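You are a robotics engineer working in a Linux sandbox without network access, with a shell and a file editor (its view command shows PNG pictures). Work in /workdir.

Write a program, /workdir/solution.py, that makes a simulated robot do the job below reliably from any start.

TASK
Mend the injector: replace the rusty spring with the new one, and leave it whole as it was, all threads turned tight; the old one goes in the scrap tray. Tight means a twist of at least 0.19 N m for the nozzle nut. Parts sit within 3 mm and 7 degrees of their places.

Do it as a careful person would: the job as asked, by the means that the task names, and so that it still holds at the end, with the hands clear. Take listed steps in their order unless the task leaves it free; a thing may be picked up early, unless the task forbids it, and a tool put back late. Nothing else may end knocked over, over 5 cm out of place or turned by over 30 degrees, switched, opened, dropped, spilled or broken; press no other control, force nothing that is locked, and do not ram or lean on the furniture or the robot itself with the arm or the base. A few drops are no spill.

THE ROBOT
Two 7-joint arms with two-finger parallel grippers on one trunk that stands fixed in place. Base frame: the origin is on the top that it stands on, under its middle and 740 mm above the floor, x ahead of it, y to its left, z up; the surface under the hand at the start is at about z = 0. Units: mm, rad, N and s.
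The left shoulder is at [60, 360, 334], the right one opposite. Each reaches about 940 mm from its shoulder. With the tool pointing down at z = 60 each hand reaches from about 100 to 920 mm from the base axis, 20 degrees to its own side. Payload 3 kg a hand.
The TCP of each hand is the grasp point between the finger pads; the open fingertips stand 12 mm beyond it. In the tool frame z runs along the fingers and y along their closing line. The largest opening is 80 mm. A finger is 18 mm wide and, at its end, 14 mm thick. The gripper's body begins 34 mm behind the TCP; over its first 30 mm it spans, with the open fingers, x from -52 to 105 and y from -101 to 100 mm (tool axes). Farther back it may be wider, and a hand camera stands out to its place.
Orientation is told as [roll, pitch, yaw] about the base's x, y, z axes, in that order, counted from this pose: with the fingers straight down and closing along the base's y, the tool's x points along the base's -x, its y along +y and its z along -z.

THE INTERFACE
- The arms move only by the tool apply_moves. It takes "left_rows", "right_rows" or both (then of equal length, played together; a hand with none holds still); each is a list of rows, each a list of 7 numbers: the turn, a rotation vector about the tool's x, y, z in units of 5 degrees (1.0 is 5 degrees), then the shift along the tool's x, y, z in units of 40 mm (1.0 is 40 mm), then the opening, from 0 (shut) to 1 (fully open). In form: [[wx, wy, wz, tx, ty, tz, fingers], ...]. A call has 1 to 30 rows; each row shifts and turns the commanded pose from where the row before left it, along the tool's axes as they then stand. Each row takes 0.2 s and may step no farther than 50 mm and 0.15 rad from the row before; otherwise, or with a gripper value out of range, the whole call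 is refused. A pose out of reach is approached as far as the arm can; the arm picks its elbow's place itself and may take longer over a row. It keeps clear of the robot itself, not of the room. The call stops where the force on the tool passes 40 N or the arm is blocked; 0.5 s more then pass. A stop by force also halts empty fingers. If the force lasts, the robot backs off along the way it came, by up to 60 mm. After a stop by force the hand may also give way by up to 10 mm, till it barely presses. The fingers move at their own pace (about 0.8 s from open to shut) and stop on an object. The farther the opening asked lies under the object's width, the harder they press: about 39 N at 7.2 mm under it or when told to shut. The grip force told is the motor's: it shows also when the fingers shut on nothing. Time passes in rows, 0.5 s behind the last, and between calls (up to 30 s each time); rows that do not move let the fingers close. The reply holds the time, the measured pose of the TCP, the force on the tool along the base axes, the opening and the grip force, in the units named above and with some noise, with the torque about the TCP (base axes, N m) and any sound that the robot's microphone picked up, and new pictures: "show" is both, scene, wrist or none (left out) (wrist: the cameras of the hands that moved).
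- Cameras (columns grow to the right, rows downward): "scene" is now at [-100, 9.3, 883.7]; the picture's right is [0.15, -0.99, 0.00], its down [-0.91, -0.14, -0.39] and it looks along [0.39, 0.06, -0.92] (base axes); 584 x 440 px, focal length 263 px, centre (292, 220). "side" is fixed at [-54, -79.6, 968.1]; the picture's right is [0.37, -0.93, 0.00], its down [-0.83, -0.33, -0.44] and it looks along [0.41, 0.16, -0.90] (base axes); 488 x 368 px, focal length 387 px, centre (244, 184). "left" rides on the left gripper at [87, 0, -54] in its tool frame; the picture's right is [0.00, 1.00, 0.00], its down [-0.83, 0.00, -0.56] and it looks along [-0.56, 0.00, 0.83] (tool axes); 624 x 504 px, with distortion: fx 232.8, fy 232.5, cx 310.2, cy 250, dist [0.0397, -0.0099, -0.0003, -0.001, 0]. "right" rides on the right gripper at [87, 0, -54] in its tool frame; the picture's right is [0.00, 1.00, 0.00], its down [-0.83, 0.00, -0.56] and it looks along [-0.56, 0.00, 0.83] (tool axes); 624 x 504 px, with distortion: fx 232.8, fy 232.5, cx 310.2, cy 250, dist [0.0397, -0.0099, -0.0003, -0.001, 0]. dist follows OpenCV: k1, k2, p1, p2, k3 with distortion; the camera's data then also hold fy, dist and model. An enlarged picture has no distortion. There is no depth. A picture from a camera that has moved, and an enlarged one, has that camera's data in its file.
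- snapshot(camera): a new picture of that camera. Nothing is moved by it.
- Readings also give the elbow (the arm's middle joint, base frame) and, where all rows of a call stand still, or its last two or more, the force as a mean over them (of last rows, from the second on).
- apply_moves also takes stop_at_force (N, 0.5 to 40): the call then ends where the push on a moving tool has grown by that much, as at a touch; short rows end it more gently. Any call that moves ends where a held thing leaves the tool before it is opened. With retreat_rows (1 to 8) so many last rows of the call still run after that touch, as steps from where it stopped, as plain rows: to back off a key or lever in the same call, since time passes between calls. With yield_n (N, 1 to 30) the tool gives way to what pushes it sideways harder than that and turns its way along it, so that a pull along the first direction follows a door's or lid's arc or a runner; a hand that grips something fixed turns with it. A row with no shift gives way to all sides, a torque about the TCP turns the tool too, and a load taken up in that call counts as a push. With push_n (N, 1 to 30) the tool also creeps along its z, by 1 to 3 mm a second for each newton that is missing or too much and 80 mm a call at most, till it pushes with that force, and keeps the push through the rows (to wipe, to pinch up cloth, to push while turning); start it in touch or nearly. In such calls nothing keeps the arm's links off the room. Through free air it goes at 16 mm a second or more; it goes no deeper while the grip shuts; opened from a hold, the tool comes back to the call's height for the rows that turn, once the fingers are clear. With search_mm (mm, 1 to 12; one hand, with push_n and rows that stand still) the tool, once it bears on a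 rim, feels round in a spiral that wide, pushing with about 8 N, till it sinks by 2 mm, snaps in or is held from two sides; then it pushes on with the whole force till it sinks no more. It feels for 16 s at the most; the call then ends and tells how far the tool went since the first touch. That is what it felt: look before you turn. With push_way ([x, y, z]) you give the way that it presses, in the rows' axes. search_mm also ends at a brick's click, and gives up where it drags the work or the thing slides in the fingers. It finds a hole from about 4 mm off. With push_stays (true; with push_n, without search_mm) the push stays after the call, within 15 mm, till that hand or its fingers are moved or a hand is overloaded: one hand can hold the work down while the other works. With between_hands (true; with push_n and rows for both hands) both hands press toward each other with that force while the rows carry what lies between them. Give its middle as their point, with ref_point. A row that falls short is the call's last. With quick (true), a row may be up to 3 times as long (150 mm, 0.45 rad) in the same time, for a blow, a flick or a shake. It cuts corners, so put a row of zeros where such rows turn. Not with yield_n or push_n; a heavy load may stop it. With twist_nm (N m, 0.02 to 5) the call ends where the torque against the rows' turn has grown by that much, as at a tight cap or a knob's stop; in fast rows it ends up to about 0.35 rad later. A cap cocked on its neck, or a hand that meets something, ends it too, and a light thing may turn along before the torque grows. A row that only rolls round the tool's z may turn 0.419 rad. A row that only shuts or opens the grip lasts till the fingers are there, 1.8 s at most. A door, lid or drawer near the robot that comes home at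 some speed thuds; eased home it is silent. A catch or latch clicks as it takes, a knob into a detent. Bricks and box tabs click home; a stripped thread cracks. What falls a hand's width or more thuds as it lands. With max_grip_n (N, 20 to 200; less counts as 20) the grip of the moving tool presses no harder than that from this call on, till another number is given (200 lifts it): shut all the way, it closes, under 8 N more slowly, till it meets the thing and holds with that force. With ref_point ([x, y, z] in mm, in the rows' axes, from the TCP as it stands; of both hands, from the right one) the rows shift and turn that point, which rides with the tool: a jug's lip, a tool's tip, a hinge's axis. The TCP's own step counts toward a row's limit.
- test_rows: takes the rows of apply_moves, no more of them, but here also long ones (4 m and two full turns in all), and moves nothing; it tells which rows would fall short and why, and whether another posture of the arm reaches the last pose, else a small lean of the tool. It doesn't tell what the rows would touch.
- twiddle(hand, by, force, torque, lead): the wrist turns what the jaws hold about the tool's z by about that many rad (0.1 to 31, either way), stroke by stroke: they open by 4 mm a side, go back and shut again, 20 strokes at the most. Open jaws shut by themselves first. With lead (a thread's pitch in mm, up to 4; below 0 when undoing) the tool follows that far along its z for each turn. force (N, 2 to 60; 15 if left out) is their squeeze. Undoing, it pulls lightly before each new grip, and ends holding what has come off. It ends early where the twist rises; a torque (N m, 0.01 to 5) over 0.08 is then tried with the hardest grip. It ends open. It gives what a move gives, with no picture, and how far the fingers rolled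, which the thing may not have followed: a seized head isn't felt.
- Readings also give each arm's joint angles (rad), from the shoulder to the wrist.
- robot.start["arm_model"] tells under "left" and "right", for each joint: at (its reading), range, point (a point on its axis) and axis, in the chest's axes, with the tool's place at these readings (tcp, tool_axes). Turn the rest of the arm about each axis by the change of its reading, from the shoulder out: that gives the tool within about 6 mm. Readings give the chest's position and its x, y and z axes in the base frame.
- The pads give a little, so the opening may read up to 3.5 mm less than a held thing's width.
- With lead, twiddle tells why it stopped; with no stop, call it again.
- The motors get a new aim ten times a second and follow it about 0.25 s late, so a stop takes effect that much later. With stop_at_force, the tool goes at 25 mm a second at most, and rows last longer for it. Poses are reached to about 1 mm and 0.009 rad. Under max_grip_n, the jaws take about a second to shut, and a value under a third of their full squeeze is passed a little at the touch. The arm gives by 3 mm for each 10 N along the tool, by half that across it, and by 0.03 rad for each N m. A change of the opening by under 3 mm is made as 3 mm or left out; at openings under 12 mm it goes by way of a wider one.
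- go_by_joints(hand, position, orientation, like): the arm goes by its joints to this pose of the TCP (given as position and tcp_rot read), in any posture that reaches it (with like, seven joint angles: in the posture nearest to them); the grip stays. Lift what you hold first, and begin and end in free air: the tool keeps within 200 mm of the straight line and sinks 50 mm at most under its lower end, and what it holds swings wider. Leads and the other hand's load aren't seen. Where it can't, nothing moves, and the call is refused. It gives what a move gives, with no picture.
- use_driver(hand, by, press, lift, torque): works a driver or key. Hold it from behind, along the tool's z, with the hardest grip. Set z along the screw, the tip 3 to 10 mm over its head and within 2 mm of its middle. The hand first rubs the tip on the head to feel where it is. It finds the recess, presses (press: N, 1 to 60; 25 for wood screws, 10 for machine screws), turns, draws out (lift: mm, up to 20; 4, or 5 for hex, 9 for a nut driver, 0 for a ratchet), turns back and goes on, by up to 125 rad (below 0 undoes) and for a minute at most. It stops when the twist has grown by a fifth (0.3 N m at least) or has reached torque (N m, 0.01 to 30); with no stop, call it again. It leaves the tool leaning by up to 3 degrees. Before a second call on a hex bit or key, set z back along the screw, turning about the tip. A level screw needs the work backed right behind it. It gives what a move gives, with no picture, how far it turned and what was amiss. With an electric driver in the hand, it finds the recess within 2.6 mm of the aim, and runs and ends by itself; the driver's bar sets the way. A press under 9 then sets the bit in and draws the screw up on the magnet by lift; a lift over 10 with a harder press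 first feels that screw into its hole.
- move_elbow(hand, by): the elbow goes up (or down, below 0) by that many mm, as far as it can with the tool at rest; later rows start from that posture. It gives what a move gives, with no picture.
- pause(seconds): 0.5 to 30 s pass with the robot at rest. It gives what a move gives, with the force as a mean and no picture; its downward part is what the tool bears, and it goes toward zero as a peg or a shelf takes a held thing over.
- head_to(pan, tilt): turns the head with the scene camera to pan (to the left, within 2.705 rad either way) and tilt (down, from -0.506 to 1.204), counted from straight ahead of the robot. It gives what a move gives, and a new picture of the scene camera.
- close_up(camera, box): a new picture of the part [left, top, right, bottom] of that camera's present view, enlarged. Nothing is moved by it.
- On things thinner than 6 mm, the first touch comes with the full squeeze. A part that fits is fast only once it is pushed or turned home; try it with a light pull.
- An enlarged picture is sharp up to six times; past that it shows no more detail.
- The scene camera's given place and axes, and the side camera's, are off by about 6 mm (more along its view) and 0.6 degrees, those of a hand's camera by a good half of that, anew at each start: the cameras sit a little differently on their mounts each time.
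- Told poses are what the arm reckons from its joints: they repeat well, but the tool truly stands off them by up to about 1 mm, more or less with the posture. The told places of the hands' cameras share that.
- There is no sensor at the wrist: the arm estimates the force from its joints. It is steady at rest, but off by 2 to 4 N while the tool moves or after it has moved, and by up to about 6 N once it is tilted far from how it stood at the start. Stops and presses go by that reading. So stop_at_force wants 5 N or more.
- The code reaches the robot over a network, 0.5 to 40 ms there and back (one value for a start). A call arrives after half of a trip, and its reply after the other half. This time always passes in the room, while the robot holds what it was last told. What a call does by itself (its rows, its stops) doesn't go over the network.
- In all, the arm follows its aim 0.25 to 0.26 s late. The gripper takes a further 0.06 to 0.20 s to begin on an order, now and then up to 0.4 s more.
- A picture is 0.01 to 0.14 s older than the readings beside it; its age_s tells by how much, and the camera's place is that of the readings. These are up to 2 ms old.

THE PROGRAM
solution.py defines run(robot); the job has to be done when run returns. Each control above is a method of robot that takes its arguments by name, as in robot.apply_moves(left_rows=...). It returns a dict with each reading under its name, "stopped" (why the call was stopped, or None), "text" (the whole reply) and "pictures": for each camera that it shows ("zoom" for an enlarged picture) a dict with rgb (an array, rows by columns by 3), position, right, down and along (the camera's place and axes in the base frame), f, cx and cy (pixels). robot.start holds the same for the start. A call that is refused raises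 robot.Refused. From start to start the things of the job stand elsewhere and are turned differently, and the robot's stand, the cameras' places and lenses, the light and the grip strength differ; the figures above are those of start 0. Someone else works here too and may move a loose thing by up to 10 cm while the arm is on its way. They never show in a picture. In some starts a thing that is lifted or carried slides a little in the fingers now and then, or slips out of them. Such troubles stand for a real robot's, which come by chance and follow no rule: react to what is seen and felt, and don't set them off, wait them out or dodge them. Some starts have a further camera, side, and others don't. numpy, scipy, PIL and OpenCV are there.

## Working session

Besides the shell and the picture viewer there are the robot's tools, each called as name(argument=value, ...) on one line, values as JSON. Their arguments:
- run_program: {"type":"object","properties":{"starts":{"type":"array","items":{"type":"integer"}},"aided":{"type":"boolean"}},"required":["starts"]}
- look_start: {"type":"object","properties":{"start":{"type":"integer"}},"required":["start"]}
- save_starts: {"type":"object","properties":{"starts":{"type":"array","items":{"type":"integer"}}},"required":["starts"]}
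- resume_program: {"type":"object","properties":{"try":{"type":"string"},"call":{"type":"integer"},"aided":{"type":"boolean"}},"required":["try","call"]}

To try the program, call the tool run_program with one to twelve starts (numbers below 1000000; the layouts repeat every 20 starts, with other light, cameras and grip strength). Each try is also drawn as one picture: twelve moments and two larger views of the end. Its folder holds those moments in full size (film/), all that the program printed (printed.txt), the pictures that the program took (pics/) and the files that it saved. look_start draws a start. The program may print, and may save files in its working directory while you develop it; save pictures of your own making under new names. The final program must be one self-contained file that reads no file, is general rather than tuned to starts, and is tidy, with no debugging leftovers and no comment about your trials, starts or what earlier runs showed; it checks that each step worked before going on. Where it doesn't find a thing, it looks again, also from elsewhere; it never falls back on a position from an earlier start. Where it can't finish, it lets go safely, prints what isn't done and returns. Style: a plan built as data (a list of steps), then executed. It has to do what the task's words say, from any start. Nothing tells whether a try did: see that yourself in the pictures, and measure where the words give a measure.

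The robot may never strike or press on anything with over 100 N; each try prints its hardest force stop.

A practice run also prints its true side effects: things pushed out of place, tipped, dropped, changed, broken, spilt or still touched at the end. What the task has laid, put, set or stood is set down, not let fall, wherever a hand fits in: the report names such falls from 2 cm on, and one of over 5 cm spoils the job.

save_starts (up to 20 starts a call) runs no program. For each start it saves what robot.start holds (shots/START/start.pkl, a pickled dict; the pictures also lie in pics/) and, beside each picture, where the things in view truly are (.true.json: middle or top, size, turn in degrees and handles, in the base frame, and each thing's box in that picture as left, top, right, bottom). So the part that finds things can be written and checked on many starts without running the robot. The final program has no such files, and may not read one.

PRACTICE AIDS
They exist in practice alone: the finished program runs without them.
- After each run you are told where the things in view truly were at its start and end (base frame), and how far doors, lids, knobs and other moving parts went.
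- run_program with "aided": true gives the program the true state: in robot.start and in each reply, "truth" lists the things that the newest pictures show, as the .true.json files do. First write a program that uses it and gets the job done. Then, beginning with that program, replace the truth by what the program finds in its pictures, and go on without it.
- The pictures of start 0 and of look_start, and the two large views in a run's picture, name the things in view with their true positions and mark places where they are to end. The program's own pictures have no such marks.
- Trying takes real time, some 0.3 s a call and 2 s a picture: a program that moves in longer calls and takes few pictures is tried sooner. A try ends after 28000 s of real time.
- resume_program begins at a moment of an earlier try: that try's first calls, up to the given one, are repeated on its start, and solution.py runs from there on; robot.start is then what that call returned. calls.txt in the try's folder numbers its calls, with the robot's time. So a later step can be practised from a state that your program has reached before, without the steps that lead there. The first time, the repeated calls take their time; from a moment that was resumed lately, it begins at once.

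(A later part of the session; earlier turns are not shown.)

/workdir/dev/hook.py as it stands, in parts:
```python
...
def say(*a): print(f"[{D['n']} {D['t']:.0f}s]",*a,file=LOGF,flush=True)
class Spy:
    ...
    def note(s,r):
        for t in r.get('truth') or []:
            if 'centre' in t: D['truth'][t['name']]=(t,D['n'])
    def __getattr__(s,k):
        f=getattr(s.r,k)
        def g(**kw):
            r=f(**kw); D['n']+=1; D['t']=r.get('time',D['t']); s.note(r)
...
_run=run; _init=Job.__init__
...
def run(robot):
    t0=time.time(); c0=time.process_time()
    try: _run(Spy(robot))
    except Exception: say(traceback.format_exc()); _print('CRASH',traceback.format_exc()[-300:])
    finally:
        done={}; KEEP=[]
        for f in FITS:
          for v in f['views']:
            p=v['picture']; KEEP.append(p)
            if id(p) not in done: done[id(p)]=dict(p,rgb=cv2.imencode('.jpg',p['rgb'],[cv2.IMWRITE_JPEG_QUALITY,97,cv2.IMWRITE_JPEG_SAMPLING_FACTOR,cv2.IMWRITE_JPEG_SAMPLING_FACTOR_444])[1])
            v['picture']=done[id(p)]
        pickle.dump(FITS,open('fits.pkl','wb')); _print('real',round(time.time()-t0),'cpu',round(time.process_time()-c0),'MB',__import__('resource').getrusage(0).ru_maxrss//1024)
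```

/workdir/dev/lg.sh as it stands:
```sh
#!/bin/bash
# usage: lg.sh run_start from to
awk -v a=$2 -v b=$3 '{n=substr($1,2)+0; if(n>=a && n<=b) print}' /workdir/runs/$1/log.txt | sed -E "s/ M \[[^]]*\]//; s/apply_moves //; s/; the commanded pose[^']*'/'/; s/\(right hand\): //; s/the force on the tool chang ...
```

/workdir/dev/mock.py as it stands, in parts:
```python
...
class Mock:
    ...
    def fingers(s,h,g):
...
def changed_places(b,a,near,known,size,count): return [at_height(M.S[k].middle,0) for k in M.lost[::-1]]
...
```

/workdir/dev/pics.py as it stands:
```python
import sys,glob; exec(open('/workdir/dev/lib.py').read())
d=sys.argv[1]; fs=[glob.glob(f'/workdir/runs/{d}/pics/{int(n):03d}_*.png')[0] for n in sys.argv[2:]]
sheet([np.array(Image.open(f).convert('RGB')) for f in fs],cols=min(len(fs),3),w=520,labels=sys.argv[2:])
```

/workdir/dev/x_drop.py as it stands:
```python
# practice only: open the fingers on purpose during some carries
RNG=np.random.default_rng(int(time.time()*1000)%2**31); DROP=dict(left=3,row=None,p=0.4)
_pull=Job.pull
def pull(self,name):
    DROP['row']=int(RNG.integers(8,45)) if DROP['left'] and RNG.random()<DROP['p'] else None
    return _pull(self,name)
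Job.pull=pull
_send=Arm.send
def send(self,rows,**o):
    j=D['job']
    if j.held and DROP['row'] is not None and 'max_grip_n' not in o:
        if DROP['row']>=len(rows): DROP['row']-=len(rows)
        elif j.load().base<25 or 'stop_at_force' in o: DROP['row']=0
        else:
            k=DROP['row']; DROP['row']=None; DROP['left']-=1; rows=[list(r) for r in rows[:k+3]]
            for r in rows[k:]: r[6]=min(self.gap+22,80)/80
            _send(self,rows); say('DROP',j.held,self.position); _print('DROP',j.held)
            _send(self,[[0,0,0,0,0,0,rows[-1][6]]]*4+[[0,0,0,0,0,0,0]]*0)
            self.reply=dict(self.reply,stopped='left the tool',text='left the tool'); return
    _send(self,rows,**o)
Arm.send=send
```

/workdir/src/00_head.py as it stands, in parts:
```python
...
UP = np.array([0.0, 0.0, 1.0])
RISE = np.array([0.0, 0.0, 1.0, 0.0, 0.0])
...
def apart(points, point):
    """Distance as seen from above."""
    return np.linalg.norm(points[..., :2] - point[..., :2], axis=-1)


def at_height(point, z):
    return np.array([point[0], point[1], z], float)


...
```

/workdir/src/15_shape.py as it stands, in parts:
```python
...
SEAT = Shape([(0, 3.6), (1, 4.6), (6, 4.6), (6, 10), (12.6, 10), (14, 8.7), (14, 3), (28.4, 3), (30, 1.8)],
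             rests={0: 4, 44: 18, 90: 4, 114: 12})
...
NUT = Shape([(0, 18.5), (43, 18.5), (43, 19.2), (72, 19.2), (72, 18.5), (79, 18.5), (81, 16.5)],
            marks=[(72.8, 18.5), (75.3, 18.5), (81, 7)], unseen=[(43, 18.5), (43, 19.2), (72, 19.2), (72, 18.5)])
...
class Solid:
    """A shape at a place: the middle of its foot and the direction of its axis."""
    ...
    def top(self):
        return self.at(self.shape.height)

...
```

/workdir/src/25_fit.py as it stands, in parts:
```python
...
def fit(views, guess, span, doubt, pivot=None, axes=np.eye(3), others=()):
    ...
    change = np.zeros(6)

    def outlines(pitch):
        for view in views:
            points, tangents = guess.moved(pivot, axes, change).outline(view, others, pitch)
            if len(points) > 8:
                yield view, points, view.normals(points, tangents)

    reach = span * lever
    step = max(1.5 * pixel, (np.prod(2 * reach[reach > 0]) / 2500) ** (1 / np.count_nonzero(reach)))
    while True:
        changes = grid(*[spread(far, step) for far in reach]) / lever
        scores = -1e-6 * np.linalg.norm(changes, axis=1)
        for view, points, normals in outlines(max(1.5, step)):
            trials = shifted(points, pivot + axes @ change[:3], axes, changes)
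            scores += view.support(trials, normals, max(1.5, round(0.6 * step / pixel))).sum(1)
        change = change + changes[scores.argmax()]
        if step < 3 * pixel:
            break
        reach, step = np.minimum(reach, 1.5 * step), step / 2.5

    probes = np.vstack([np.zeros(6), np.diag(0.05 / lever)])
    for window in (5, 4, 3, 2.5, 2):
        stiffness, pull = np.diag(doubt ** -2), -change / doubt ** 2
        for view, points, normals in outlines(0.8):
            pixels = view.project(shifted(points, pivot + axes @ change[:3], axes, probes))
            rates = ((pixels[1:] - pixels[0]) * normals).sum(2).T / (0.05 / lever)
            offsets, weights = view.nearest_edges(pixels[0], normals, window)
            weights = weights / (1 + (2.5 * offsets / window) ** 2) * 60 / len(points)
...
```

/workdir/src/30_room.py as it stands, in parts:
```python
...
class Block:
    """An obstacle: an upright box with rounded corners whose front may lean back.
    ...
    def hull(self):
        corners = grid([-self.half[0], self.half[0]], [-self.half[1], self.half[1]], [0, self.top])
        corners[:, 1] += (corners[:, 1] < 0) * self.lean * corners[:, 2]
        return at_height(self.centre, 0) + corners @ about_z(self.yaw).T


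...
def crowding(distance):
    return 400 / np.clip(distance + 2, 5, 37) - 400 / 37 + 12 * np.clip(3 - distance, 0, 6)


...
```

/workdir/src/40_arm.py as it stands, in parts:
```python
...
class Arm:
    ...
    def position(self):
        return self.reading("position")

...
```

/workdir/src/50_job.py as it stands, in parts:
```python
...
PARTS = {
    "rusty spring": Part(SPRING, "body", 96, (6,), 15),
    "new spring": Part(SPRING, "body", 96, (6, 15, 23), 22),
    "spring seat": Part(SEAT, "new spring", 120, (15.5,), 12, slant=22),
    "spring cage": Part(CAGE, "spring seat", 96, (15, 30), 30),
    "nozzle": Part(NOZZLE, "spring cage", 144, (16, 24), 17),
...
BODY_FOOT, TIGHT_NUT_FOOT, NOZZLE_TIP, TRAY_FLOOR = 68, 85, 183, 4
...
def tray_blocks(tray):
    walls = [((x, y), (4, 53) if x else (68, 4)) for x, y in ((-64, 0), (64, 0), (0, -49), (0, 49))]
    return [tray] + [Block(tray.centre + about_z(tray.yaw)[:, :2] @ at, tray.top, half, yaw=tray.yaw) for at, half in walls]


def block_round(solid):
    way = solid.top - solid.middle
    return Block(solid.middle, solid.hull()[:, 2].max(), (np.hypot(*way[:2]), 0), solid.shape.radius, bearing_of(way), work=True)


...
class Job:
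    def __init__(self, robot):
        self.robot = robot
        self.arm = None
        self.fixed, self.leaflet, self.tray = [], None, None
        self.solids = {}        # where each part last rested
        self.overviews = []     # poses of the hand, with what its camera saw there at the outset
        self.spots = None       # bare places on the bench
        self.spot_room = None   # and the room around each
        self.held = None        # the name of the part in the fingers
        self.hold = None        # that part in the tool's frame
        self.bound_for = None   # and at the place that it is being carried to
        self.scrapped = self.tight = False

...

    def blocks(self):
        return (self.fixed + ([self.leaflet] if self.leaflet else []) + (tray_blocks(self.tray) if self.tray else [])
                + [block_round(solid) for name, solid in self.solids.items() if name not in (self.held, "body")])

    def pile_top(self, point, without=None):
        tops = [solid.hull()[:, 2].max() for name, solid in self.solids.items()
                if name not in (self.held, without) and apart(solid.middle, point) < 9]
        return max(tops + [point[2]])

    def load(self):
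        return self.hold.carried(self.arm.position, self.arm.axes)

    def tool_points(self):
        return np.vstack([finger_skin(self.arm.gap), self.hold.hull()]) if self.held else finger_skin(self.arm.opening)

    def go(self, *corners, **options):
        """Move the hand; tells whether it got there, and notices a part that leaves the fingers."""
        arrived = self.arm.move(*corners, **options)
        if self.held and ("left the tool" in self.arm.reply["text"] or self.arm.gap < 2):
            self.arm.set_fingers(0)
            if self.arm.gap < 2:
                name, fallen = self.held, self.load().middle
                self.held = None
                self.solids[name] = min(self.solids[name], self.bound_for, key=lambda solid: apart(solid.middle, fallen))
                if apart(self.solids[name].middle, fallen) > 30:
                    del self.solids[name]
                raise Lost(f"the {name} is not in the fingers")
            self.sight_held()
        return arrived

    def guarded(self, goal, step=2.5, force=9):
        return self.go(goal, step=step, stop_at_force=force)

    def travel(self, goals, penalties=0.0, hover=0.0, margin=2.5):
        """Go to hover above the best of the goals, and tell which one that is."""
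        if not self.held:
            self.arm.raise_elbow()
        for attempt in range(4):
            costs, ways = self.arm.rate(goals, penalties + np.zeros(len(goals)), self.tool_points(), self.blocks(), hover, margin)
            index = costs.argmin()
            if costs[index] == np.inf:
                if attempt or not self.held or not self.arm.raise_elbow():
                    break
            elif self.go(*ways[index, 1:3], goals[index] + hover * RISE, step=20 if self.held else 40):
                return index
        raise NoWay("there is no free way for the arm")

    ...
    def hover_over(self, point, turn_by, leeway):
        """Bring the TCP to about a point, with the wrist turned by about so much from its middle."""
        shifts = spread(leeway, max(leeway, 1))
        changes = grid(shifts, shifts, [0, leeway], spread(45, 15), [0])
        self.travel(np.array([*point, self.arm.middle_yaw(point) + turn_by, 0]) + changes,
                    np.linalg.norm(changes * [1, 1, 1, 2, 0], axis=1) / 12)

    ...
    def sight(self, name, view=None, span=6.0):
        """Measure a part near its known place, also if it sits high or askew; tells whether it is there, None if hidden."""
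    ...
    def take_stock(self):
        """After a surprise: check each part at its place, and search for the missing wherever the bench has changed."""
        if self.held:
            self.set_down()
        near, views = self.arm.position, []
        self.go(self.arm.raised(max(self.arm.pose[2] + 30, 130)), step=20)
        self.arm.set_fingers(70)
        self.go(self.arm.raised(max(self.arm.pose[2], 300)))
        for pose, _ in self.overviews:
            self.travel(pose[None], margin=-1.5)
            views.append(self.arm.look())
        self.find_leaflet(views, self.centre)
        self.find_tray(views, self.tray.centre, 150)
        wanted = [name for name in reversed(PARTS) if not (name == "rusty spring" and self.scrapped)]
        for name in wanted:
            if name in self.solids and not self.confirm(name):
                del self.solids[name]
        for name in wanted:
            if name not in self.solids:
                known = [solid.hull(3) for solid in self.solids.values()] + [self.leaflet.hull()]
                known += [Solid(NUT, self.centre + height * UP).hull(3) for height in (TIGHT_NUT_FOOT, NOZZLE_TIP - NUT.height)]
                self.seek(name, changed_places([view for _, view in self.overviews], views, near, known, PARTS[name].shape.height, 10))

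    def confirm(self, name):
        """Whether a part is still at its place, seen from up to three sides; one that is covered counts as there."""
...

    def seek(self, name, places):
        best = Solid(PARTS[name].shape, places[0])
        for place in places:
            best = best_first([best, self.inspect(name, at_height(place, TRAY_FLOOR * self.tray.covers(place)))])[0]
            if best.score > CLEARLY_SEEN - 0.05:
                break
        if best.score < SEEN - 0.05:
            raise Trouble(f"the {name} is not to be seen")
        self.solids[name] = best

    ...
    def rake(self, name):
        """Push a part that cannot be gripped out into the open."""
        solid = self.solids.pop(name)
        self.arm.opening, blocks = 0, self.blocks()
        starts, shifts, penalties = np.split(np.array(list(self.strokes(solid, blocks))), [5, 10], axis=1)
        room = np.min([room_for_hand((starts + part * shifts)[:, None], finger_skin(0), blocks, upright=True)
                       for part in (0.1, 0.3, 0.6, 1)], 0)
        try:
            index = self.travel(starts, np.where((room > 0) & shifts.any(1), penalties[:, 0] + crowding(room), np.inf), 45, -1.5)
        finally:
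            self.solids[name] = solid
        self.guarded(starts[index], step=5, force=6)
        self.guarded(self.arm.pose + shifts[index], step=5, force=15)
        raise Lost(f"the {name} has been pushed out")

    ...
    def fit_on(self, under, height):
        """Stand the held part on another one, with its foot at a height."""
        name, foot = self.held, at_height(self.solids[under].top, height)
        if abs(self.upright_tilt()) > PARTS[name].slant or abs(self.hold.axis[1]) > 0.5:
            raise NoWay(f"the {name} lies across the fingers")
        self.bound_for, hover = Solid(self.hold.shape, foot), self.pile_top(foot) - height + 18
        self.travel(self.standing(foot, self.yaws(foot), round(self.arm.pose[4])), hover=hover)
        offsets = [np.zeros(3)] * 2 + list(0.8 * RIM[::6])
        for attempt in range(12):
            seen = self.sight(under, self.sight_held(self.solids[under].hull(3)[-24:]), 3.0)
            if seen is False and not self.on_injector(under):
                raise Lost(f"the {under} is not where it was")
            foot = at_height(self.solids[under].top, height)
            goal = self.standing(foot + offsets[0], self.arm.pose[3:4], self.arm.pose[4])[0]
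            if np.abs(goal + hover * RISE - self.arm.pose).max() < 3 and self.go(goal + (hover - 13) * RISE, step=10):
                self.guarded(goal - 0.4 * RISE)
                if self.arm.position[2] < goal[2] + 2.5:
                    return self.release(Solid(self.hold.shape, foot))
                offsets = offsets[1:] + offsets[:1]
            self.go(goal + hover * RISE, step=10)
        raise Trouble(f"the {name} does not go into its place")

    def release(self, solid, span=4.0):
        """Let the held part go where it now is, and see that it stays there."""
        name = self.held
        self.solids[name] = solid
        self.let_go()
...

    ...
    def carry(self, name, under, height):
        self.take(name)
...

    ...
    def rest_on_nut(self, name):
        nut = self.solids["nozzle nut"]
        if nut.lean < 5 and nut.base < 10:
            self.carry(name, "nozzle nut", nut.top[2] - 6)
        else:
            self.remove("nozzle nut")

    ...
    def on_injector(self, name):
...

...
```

View /tmp/m.png

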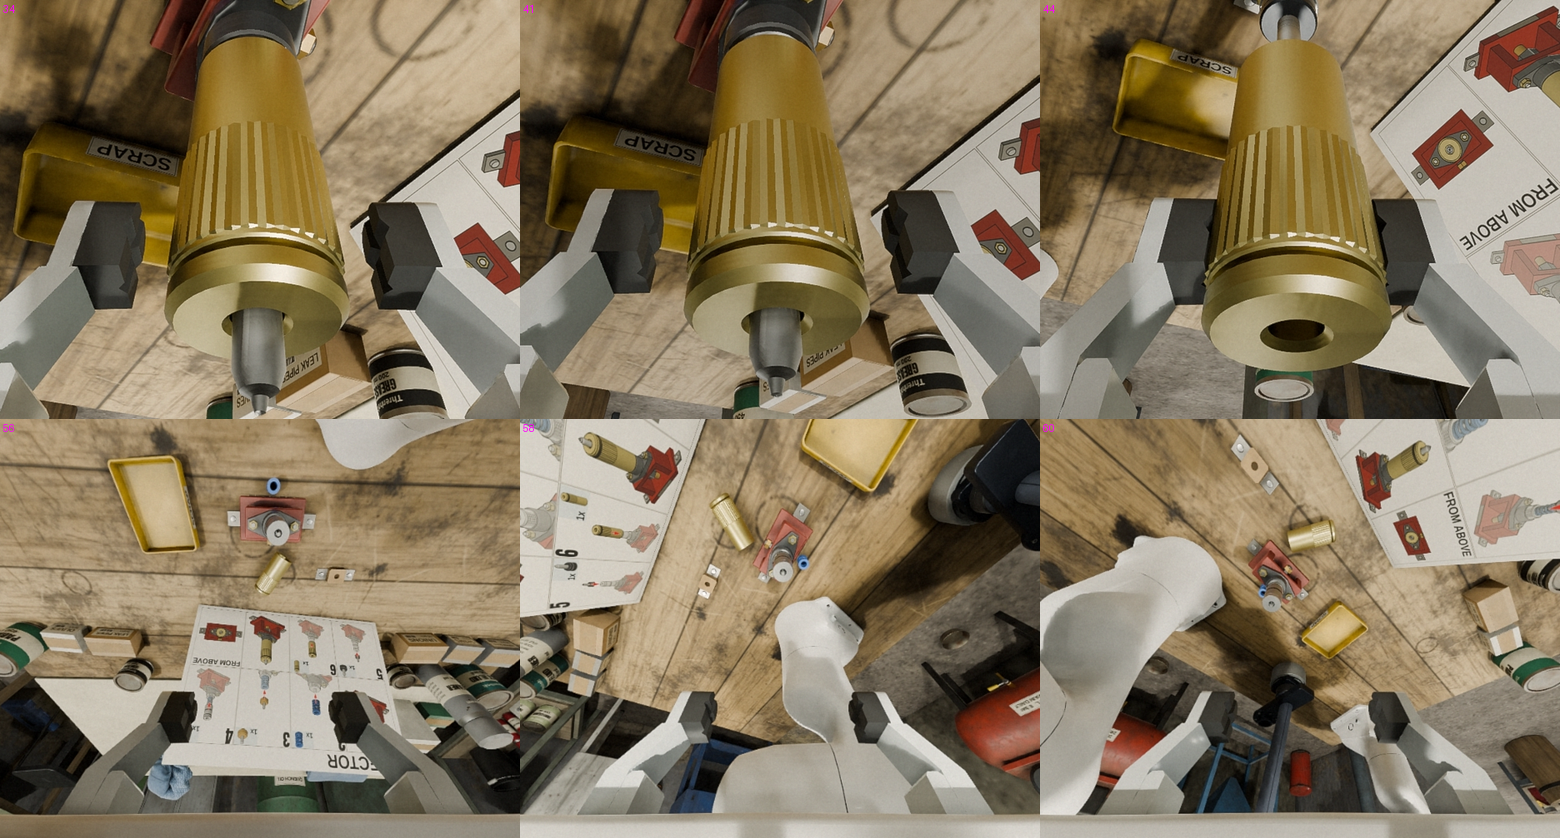

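```bash
cd /workdir && python3 - <<'EOF'
s=open('src/25_fit.py').read()
s=s.replace('''    reach = span * lever
    step = max(1.5 * pixel, (np.prod(2 * reach[reach > 0]) / 2500) ** (1 / np.count_nonzero(reach)))
''','''    reach, freedoms = span * lever, np.count_nonzero(span)
    step = max(1.5 * pixel, (np.prod(2 * reach[reach > 0]) / 2500) ** (1 / freedoms))
''')
s=s.replace('''        reach, step = np.minimum(reach, 1.5 * step), step / 2.5
''','''        reach, step = (np.minimum(reach, 1.5 * step), step / 2.5) if freedoms < 4 else (np.minimum(reach, step), step / 2)
''')
open('src/25_fit.py','w').write(s)
EOF
dev/lg.sh 022_start2 70 116 170 | grep -vE "recognise|rate |search|move_elbow" | head -50
```

```text
70 grip [599.1, -180.0, 224.9] F [0.7, 0.6, -0.8] gap 69.4 0.0 
78 confirm nozzle nut
80 fit#22 sight nozzle nut 0.81 [ 720.2 -176.7 -0. ] moved [ 0.7 0.3 -0. ] lean 0.3 ERR [ 0.1 -0.8 -0.5] 0
80 confirm nozzle
82 fit#23 sight nozzle 0.76 [690.1 2.9 -0. ] moved [ 0.5 -0.1 -0. ] lean 0.3 ERR [ 0.1 -0.2 -0.5] 0
82 confirm spring seat
84 fit#24 sight spring seat 0.17 [ 601.2 -127. 120. ] moved [ 6.2 3.4 -0. ] lean 0.1 ERR [ 6.2 2.9 -0. ] 0
85 fit#25 sight spring seat 0.27 [ 600.3 -130.3 136.8] moved [ 5.3 0.1 12.8] lean 34.5 ERR [-0.6 -6.4 14.1] 0
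87 fit#26 sight spring seat 0.14 [ 596. -131.4 120. ] moved [ 1. -1. 0.] lean 0.0 ERR [ 1. -1.4 0. ] 0
88 fit#27 sight spring seat 0.28 [ 605.4 -133.8 127.4] moved [10.4 -3.3 3.4] lean 28.8 ERR [5.6 1.7 5.5] 0
91 fit#28 sight spring seat 0.16 [ 589.4 -133.8 120. ] moved [-5.6 -3.4 0. ] lean 0.1 ERR [-5.6 -3.8 0. ] 0
92 fit#29 sight spring seat 0.23 [ 600.4 -128. 127.4] moved [5.3 2.4 3.4] lean 13.3 ERR [2.2 0.5 7. ] 0
92 confirm new spring
94 fit#30 sight new spring 0.83 [766.2 -77.5 -0. ] moved [ 1.4 -0.8 -0. ] lean 0.3 ERR [ 0.2 -0.5 -0. ] 0
94 confirm rusty spring
96 fit#31 sight new spring 0.25 [ 595.1 -136.4 96. ] moved [ 0.1 -6. -0. ] lean 0.0 ERR [-170.9 -59.4 96. ] 0
97 fit#32 sight new spring 0.28 [ 589.9 -133.9 97.9] moved [-5.1 -3.5 -2.1] lean 13.1 ERR [-176. -60.3 97.5] 0
99 fit#33 sight new spring 0.23 [ 594.8 -125.2 96. ] moved [-0.2 5.2 -0. ] lean 0.2 ERR [-171.2 -48.2 96. ] 0
100 fit#34 sight new spring 0.20 [ 590.9 -131.3 91.4] moved [-4.2 -0.9 -8.6] lean 13.7 ERR [-173. -57.2 91. ] 0
103 fit#35 sight new spring 0.33 [ 598.7 -126.6 96. ] moved [3.7 3.8 0. ] lean 0.1 ERR [-167.3 -49.6 96. ] 0
104 fit#36 sight new spring 0.35 [ 602.1 -127.1 92. ] moved [ 7.1 3.3 -8. ] lean 4.3 ERR [-163.1 -50.9 91.9] 0
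104 seek spring cage
105 {} [731.6, -136.0, 130.6] F [0.6, -0.3, -1.6] gap 69.4 0.0 ['heard: thud']
```

```bash
cd /workdir && for s in 9 5 18 0; do echo == $s; dev/lg.sh 022_start$s 30 400 135 | grep -E "DROP|inspect|rake|stock:|NO WAY|FORCE|left the|set_down|fit_on" | sed -E "s/np.float64//; s/F \[[^]]*\]//; s/\['.*FORCE.*/FORCE/; s/\['.*left the.*/LEFT/; s/>> Taking stock: the//" | cut -c1-110 | tr '\n' ';'; echo; done
```

```text
== 9
34 set_down;49 set_down;50 DROP nozzle [ 767.4 -376.2 68.7];52  nozzle is not in the fingers.;77 inspect ('nozzle', ([ 769.4, -376.1, 0. ]), ([ 768.2, -377.8, 19.6]), 0, (0.75));84 set_down;99 fit_on nozzle nut;114 DROP rusty spring [672.9 -74.6 134.8];116  rusty spring is not in the fingers.;141 inspect ('rusty spring', ([ 680.7, -126.4, 0. ]), ([ 679.8, -124.9, 15.3]), 0, (0.81));162 fit_on body;176 fit_on new spring;190 fit_on spring seat;204 fit_on spring cage;218 fit_on nozzle;219 {} [818.3, -267.6, 188.1]  gap 0.0 27.8 LEFT;220  nozzle nut is not in the fingers.;249 inspect ('nozzle nut', ([ 796.3, -261.6, 0. ]), ([ 782.5, -258.5, 18.6]), 90, (0.77));256 fit_on nozzle;256 set_down;271 fit_on nozzle;276 {'sf': 9} [695.3, -229.6, 154.3]  gap 35.9 39.9 ["stopped in row 10 FORCE's line, as far along as the tool;
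== 5
34 set_down;50 set_down;51 DROP nozzle [190.1 242.1 68.8];53  nozzle is not in the fingers.;78 inspect ('nozzle', ([190.1, 242.1, 0. ]), ([190.8, 242.3, 19.8]), 0, (0.76));85 set_down;88 DROP spring cage [430.8 134.9 62.2];90  spring cage is not in the fingers.;119 fit_on nozzle nut;134 DROP rusty spring [305. -67.1 170.3];136  rusty spring is not in the fingers.;161 inspect ('rusty spring', ([288.9, -8.8, 4. ]), ([301.6, -28.9, 22.8]), 96, (0.25));168 inspect ('rusty spring', ([ 550.9, -140.8, 0. ]), ([ 546.1, -138. , 15.1]), 0, (0.69));189 fit_on body;203 fit_on new spring;217 fit_on spring seat;231 fit_on spring cage;245 fit_on nozzle;250 {'sf': 9} [308.3, 128.6, 159.8]  gap 37.2 42.1 ["stopped in row 10 FORCE's line, as far along as the tool ;255 {'sf': 9} [307.1, 128.3, 158.4]  gap 37.2 42.5 ["stopped in row 10 FORCE's line, as far along as the tool ;
== 18
34 set_down;50 set_down;51 {} [698.4, -7.4, 196.0]  gap 0.0 24.3 LEFT;52  nozzle is not in the fingers.;78 inspect ('nozzle', ([686.1, -29.3, 0. ]), ([684. , -29. , 19.6]), 0, (0.75));85 set_down;100 fit_on nozzle nut;128 fit_on body;142 fit_on new spring;156 fit_on spring seat;170 fit_on spring cage;184 fit_on nozzle;189 {'sf': 9} [596.3, -129.9, 156.2]  gap 36.9 32.1 ["stopped in row 11 FORCE's line, as far along as the tool;
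== 0
34 set_down;50 set_down;65 set_down;80 fit_on nozzle nut;83 DROP spring seat [379.8 56.7 114.7];116 fit_on body;130 fit_on new spring;144 fit_on spring seat;158 fit_on spring cage;161 DROP nozzle [255.3 80.8 183. ];180 fit_on nozzle;185 {'sf': 9} [254.8, 80.3, 153.9]  gap 35.9 38.4 ["stopped in row 11 FORCE's line, as far along as the tool g;
```

```bash
cd /workdir && dev/lg.sh 022_start2 62 70 170 | grep -vE "recognise|search"; ls runs/022_start2/pics/*.png | sed 's/.*\///; s/.png//' | tr '\n' ' ' | cut -c250-700
```

```text
62 {'sf': 9} [594.9, -130.1, 123.0] F [0.0, -0.8, 2.5] gap 45.2 0.1 
63 grip [594.9, -130.1, 123.1] F [0.1, -0.6, 2.5] gap 28.1 40.1 
64 {'sf': 20} [595.3, -130.6, 194.5] F [0.7, -2.1, -2.7] gap 28.1 40.0 
65 fit#20 sight_held spring cage 0.72 [ 595. -131.1 167.1] moved [-0.2 0.5 -0.2] lean 0.0 ERR [-0.1 -0.1 0.1] 0
65 fit#21 sight_held spring cage 0.73 [ 594.9 -131.2 167.1] moved [-0.3 0.4 8.7] lean 0.0 ERR [-0.2 -0.2 0.1] 0
65 sight_held (([ 0.2, -0.5, 27.2]), ([ -0.1, 0.1, -57.3]))
65 set_down
65 rate [ 608.6 -296.7 27.2 141.6 0. ] z [195. 195.] room [135, 29, 48] slack 0.86 cost 32 q [ -2. 33. 7. 125. -10. 23. -128.]
66 DROP spring cage [ 598.7 -180.2 194.9]
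68 grip [598.7, -180.2, 195.0] F [-0.9, 1.2, -1.9] gap 0.0 30.8 
68 >> Taking stock: the spring cage is not in the fingers.
68 take_stock
70 grip [599.1, -180.0, 224.9] F [0.7, 0.6, -0.8] gap 69.4 0.0 
t 097_zoom 099_zoom 101_zoom 102_zoom 105_zoom 106_zoom 109_zoom 110_zoom 113_zoom 115_zoom 116_zoom 118_zoom 119_zoom 123_zoom 124_zoom 127_zoom 130_zoom 132_zoom 
```

```bash
cd /workdir && ls runs/022_start2/pics/*.png | sed 's/.*\///; s/.png//' | tr '\n' ' ' | cut -c150-260; python3 dev/pics.py 022_start2 97 101 102 109 115 127
```

```text
047_zoom 053_zoom 057_zoom 062_zoom 065_zoom 071_zoom 074_zoom 079_zoom 090_right 092_right 094_right 097_zoom 
```

View /tmp/m.png

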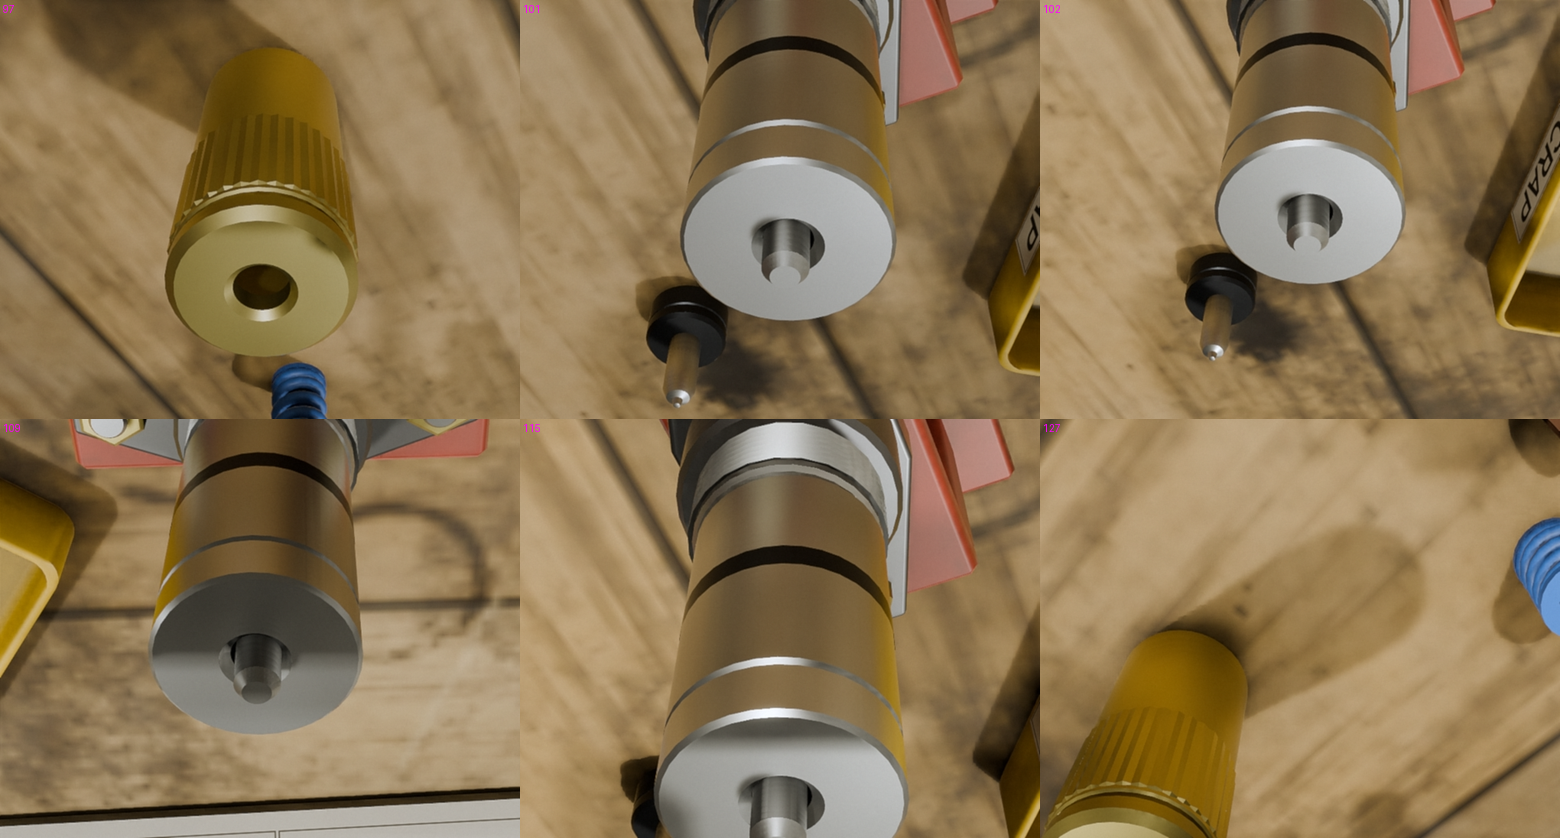

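```bash
cd /workdir && dev/lg.sh 022_start5 240 275 150 | grep -vE "recognise|search|rate" | sed -E "s/\[\"stopped.*FORCE.*/FORCE/; s/np.float64//" | head -42; dev/lg.sh 022_start18 184 196 150 | grep -vE "recognise|search|rate" | sed -E "s/\[\"stopped.*FORCE.*/FORCE/; s/np.float64//" 
```

```text
240 fit#101 sight nozzle nut 0.82 [169.9 133.9 -0.1] moved [-1. 0.5 -0. ] lean 0.2
242 {'sf': 9} [170.6, 133.3, 64.7] F [-1.4, -0.6, 1.7] gap 55.3 0.0 
243 grip [170.7, 133.3, 64.7] F [-1.2, -0.2, 1.4] gap 37.2 42.5 
244 {'sf': 20} [170.4, 133.1, 82.8] F [0.3, -0.2, -2.5] gap 37.2 41.8 
245 fit#102 sight_held nozzle nut 0.78 [169.3 134.3 17.7] moved [-1.1 0.8 -0.2] lean 0.0
245 sight_held (([15.7, -0. , 63.1]), ([-15.7, -0. , -55.1]))
245 fit_on nozzle
247 fit#103 sight_held nozzle nut 0.75 [309.3 128.1 200.5] moved [ 0. -0.1 0. ] lean 0.0
247 fit#104 sight_held nozzle nut 0.75 [309.3 128.1 200.5] moved [ 0. -0.1 9. ] lean 0.0
247 sight_held (([15.8, 0. , 63. ]), ([-15.6, -0. , -55.2]))
247 fit#105 sight nozzle 0.59 [307.3 129.7 144. ] moved [ 0. 0.2 -0. ] lean 0.0
249 {'sf': 9} [308.9, 128.5, 178.0] F [-1.8, 1.4, -1.5] gap 37.2 41.9 
250 {'sf': 9} [308.3, 128.6, 159.8] F [-1.2, 1.5, -1.2] gap 37.2 42.1 FORCE
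252 fit#106 sight_held nozzle nut 0.74 [307.7 130.2 200.9] moved [-0.1 0.1 0. ] lean 0.0
252 fit#107 sight_held nozzle nut 0.74 [307.7 130.2 200.9] moved [-0.1 0.1 9. ] lean 0.0
252 sight_held (([15.6, 0.1, 63.1]), ([-15.4, -0.1, -55.2]))
252 fit#108 sight nozzle 0.58 [306.4 129.8 144. ] moved [-0.9 0.1 -0. ] lean 0.2
254 {'sf': 9} [308.2, 128.1, 177.6] F [1.0, 2.0, -2.0] gap 37.2 42.1 
255 {'sf': 9} [307.1, 128.3, 158.4] F [0.0, 0.2, -3.1] gap 37.2 42.5 FORCE
255 let_go
256 grip [307.0, 128.3, 158.4] F [-0.2, 0.4, 0.0] gap 49.1 0.1 
258 fit#109 sight nozzle nut 0.76 [305.1 130.1 91.3] moved [-1.3 0.3 -0. ] lean 0.4
258 >> Step: screw the nozzle nut tight.
259 grip [306.7, 128.0, 203.3] F [-0.7, 0.7, -0.2] gap 58.1 0.1 
261 {'sf': 9} [305.7, 129.6, 160.2] F [-0.7, 0.3, 2.3] gap 58.1 0.1 
263 twiddle {'hand': 'right', 'by': 31, 'force': 30, 'lead': (1.25), 'torque': 0.4} [304.6, 130.2, 155.8] F [0.3, -0.1, 1.1] gap 54.9 0.0 ['
264 fit#110 turn_nut nozzle nut 0.77 [305.8 129.4 86.3] moved [ 0.8 -0.7 -0.5] lean 0.3
265 grip [304.6, 130.2, 155.8] F [0.4, -0.1, 1.1] gap 58.8 0.2 
268 twiddle {'hand': 'right', 'by': 31, 'force': 30, 'lead': (1.25), 'torque': 0.4} [304.8, 129.3, 154.8] F [-0.9, 0.7, 0.2] gap 56.3 0.0 ['
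269 fit#111 turn_nut nozzle nut 0.79 [305.7 130. 84.7] moved [-0.1 0.7 -1.1] lean 0.1
270 grip [304.8, 129.4, 154.8] F [-0.9, 0.8, 0.2] gap 59.3 0.2 
272 twiddle {'hand': 'right', 'by': 2, 'force': 30, 'lead': (1.25), 'torque': 0.4} [307.1, 129.6, 153.1] F [-1.2, 1.5, 0.7] gap 55.3 0.1 ['f
273 fit#112 turn_nut nozzle nut 0.78 [305.2 129.6 84.6] moved [-0.6 -0.4 0.5] lean 0.1
273 >> Step: take the hand clear.
273 let_go
275 >> The injector is mended.
184 fit#74 sight_held nozzle nut 0.85 [ 730. -123.9 17.8] moved [-0.8 0. 0.2] lean 0.0 ERR [ 1. 1. -0.7] 0
184 sight_held (([ 0.2, 0.8, 63.1]), ([ 0.2, -0. , -57.3]))
184 fit_on nozzle
186 fit#75 sight_held nozzle nut 0.80 [ 597.7 -130.6 200.4] moved [-0. -0.1 0.1] lean 0.0 ERR [ 0.6 1.1 -0.1] 0
186 sight_held (([ 0.3, 0.8, 63. ]), ([ 0.2, -0. , -57.3]))
186 fit#76 sight nozzle 0.69 [ 596.7 -130.6 144. ] moved [ 0.1 0.1 -0. ] lean 0.4 ERR [ 0.6 0.4 -0.5] 0
188 {'sf': 9} [597.0, -130.7, 175.6] F [0.1, 1.0, -2.3] gap 36.9 32.0 
189 {'sf': 9} [596.3, -129.9, 156.2] F [0.0, 2.7, -2.8] gap 36.9 32.1 FORCE
189 let_go
190 grip [596.3, -129.9, 156.2] F [-0.2, 2.6, -0.2] gap 48.9 0.1 
192 fit#77 sight nozzle nut 0.88 [ 595.7 -129.6 91.3] moved [-0.7 1. -0. ] lean 0.2 ERR [ 0.6 0.3 -0.2] 0
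192 >> Step: screw the nozzle nut tight.
193 grip [596.4, -129.3, 200.7] F [0.9, 1.3, -0.6] gap 58.0 0.1 
195 {'sf': 9} [595.0, -129.7, 160.0] F [-0.2, -0.1, 1.0] gap 58.0 0.0 
```

```bash
cd /workdir && python3 - <<'EOF'
s=open('src/50_job.py').read()
s=s.replace('''                name, fallen = self.held, self.load().middle
                self.held = None
                self.solids[name] = min(self.solids[name], self.bound_for, key=lambda solid: apart(solid.middle, fallen))
                if apart(self.solids[name].middle, fallen) > 30:
                    del self.solids[name]
                raise Lost''','''                name, self.held = self.held, None
                self.guesses[name] = sorted([self.solids.pop(name), self.bound_for],
                                            key=lambda solid: apart(solid.middle, self.arm.position))
                raise Lost''')
s=s.replace('''        self.overviews = []     # poses''','''        self.guesses = {}       # where a part that left the fingers may have come to rest
        self.overviews = []     # poses''')
s=s.replace('''            if name in self.solids and not self.confirm(name):
                del self.solids[name]
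''','''            for self.solids[name] in [self.solids[name]] if name in self.solids else self.guesses.pop(name, []):
                if self.confirm(name):
                    break
                del self.solids[name]
''')
s=s.replace('''        return (self.fixed + ([self.leaflet] if self.leaflet else []) + (tray_blocks(self.tray) if self.tray else [])
                + [block_round(solid) for name, solid in self.solids.items() if name not in (self.held, "body")])
''','''        blocks = self.fixed + ([self.leaflet] if self.leaflet else []) + (tray_blocks(self.tray) if self.tray else [])
        if self.solids and PARTS.keys() - self.solids.keys():
            blocks.append(Block(self.centre, NOZZLE_TIP, radius=NUT.radius, work=True))
        return blocks + [block_round(solid) for name, solid in self.solids.items() if name not in (self.held, "body")]
''')
s=s.replace('''        solid = self.solids.pop(name)
        self.arm.opening, blocks = 0, self.blocks()
''','''        self.arm.opening, solid = 0, self.solids[name]
        blocks = self.blocks(without=name)
''')
s=s.replace('''        try:
            index = self.travel(starts, np.where((room > 0) & shifts.any(1), penalties[:, 0] + crowding(room), np.inf), 45, -1.5)
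        finally:
            self.solids[name] = solid
''','''        penalties = np.where((room > 0) & shifts.any(1), penalties[:, 0] + crowding(room), np.inf)
        index = self.travel(starts, penalties, 45, -1.5, without=name)
''')
s=s.replace("    def blocks(self):","    def blocks(self, without=None):").replace('if name not in (self.held, "body")]','if name not in (self.held, without, "body")]')
s=s.replace("def travel(self, goals, penalties=0.0, hover=0.0, margin=2.5):","def travel(self, goals, penalties=0.0, hover=0.0, margin=2.5, without=None):")
s=s.replace("self.tool_points(), self.blocks(), hover, margin)","self.tool_points(), self.blocks(without), hover, margin)")
s=s.replace('''                self.guarded(goal - 0.4 * RISE)
                if self.arm.position[2] < goal[2] + 2.5:
                    return self.release(Solid(self.hold.shape, foot))
''','''                inwards = (self.centre - foot)[:2] / 2 if hover > 40 and self.on_injector(under) else (0, 0)
                self.guarded(goal + [*inwards, -0.4, 0, 0])
                if self.arm.position[2] < goal[2] + 2.5:
                    return self.release(Solid(self.hold.shape, foot))
''')
open('src/50_job.py','w').write(s)
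EOF
python3 - <<'EOF'
from PIL import Image
im=Image.open('/workdir/runs/022_start5/film.png'); im.crop((0,600,1280,1000)).save('/tmp/m.png')
EOF
```

```text
(no output)
```

View /tmp/m.png

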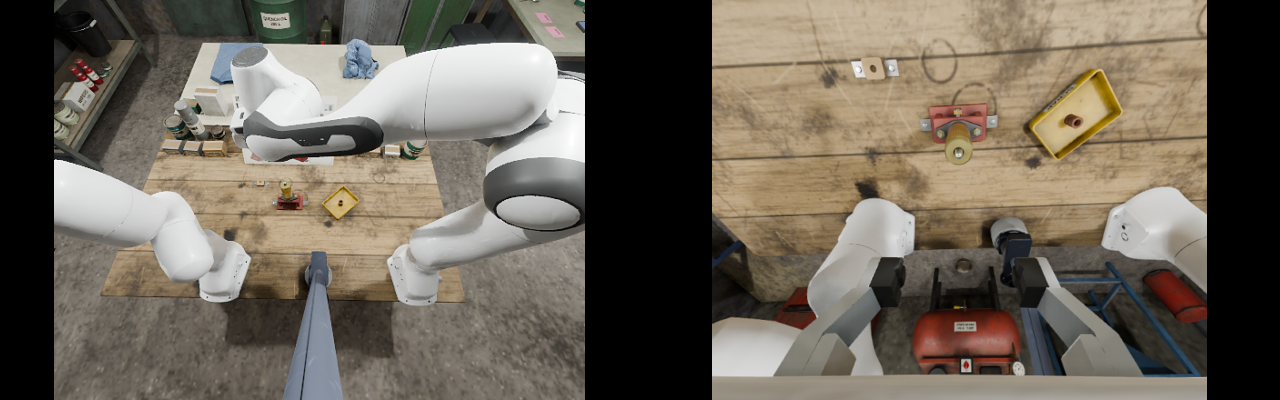

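```bash
cd /workdir && python3 - <<'EOF'
s=open('src/50_job.py').read()
a=s.index("        wanted = [name for name in reversed(PARTS)"); b=s.index("    def seek(self, name, places):")
s=s[:a]+'''        missing = []
        for name in reversed(PARTS):
            guesses = [self.solids[name]] if name in self.solids else self.guesses.pop(name, [])
            if not (name == "rusty spring" and self.scrapped or any(self.confirm(name, guess) for guess in guesses)):
                missing.append(name)
        for name in missing:
            if not (name == "spring seat" and self.seat_on_nut() and self.confirm(name, self.seat_on_nut())):
                known = [solid.hull(3) for solid in self.solids.values()] + [self.leaflet.hull()]
                known += [Solid(NUT, self.centre + height * UP).hull(3) for height in (TIGHT_NUT_FOOT, NOZZLE_TIP - NUT.height)]
                self.seek(name, changed_places([view for _, view in self.overviews], views, near, known, PARTS[name].shape.height, 10))

    def seat_on_nut(self):
        """The spring seat as it would rest with its stub in the hole of the nut, if that stands on the bench."""
        nut = self.solids["nozzle nut"]
        return Solid(SEAT, nut.top - 6 * UP) if nut.lean < 5 and nut.base < 10 else None

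    def confirm(self, name, guess):
        """Whether a part is at a place, seen from up to three sides; one that is covered counts as there."""
        self.solids[name], verdicts = guess, []
        height = max(self.pile_top(guess.foot, name) + guess.shape.height + 30, 130)
        for turn_by in (0, -110, 110):
            with suppress(NoWay):
                self.hover_over(at_height(guess.foot, height), turn_by, 30)
                verdicts.append(self.sight(name))
                if verdicts[-1] or (verdicts == [None] and self.on_injector(name)):
                    return True
        if False in verdicts:
            del self.solids[name]
        return False not in verdicts

'''+s[b:]
s=s.replace("not self.confirm(name):\n                        raise","not self.confirm(name, before):\n                        raise")
s=s.replace('''        nut = self.solids["nozzle nut"]
        if nut.lean < 5 and nut.base < 10:
            self.carry(name, "nozzle nut", nut.top[2] - 6)
''','''        if self.seat_on_nut():
            self.carry(name, "nozzle nut", self.seat_on_nut().foot[2])
''')
open('src/50_job.py','w').write(s)
h=open('dev/hook.py').read()
h=h.replace("            if 'centre' in t: D['truth'][t['name']]=(t,D['n'])\n","""            if 'centre' in t:
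                old=D['truth'].get(t['name']); j=D['job']; D['truth'][t['name']]=(t,D['n'])
                if old and t['name'] not in('carton',j.held) and np.linalg.norm(np.array(t['centre'])-old[0]['centre'])>6: say('TRUTH',t['name'],t['centre'],t['tilt'])
""")
h=h.replace("    try: _run(Spy(robot))","    D['job']=None\n    try: _run(Spy(robot))").replace("t['name'] not in('carton',j.held)","j and t['name'] not in('carton',j.held)")
open('dev/hook.py','w').write(h)
EOF
export OMP_NUM_THREADS=1; SEED=3 python3 dev/mock.py 2 | tail -4 | cut -c1-150; python3 dev/build.py dev/hook.py dev/x_drop.py
cat > dev/ev.sh <<'EOF'
#!/bin/bash
# one line of events per try: ev.sh RUN_startN
/workdir/dev/lg.sh $1 20 9999 135 | grep -E "DROP|inspect|rake|stock:|NO WAY|FORCE|left the|set_down|fit_on|heard|Stopped" | sed -E "s/np.float64//; s/F \[[^]]*\]//; s/\[.stopped.*FORCE.*/FORCE/; s/\['.*left the.*/LEFT/; s/>> Taking stock: the//; s/ is not in the fingers./ lost/; s/\{'sf': ([0-9]+)\}/sf\1/; s/inspect \('[a-z ]*', /insp /; s/[()]//g; s/\.[0-9 ]?([],])/\1/g; s/fit_on /on /; s/spring //" | cut -c1-${2:-90} | tr '\n' ';'; echo
EOF
chmod +x dev/ev.sh
```

```text
   take None [ 571. -486.   17.   30.  -30.] z [130.  62.] room [111, 32, 24] slack [0.52] cost 88.0
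   fit_on nozzle [ 596. -124.  159.   83.   81.] z [212. 212.] room [97, 57, 87] slack [0.63] cost 17.0
The injector is mended.
   sim 702 calls 237 elbow 1 cpu 61 MB 187 q3,q5 max [1.13 1.37]
built 1755 lines
```

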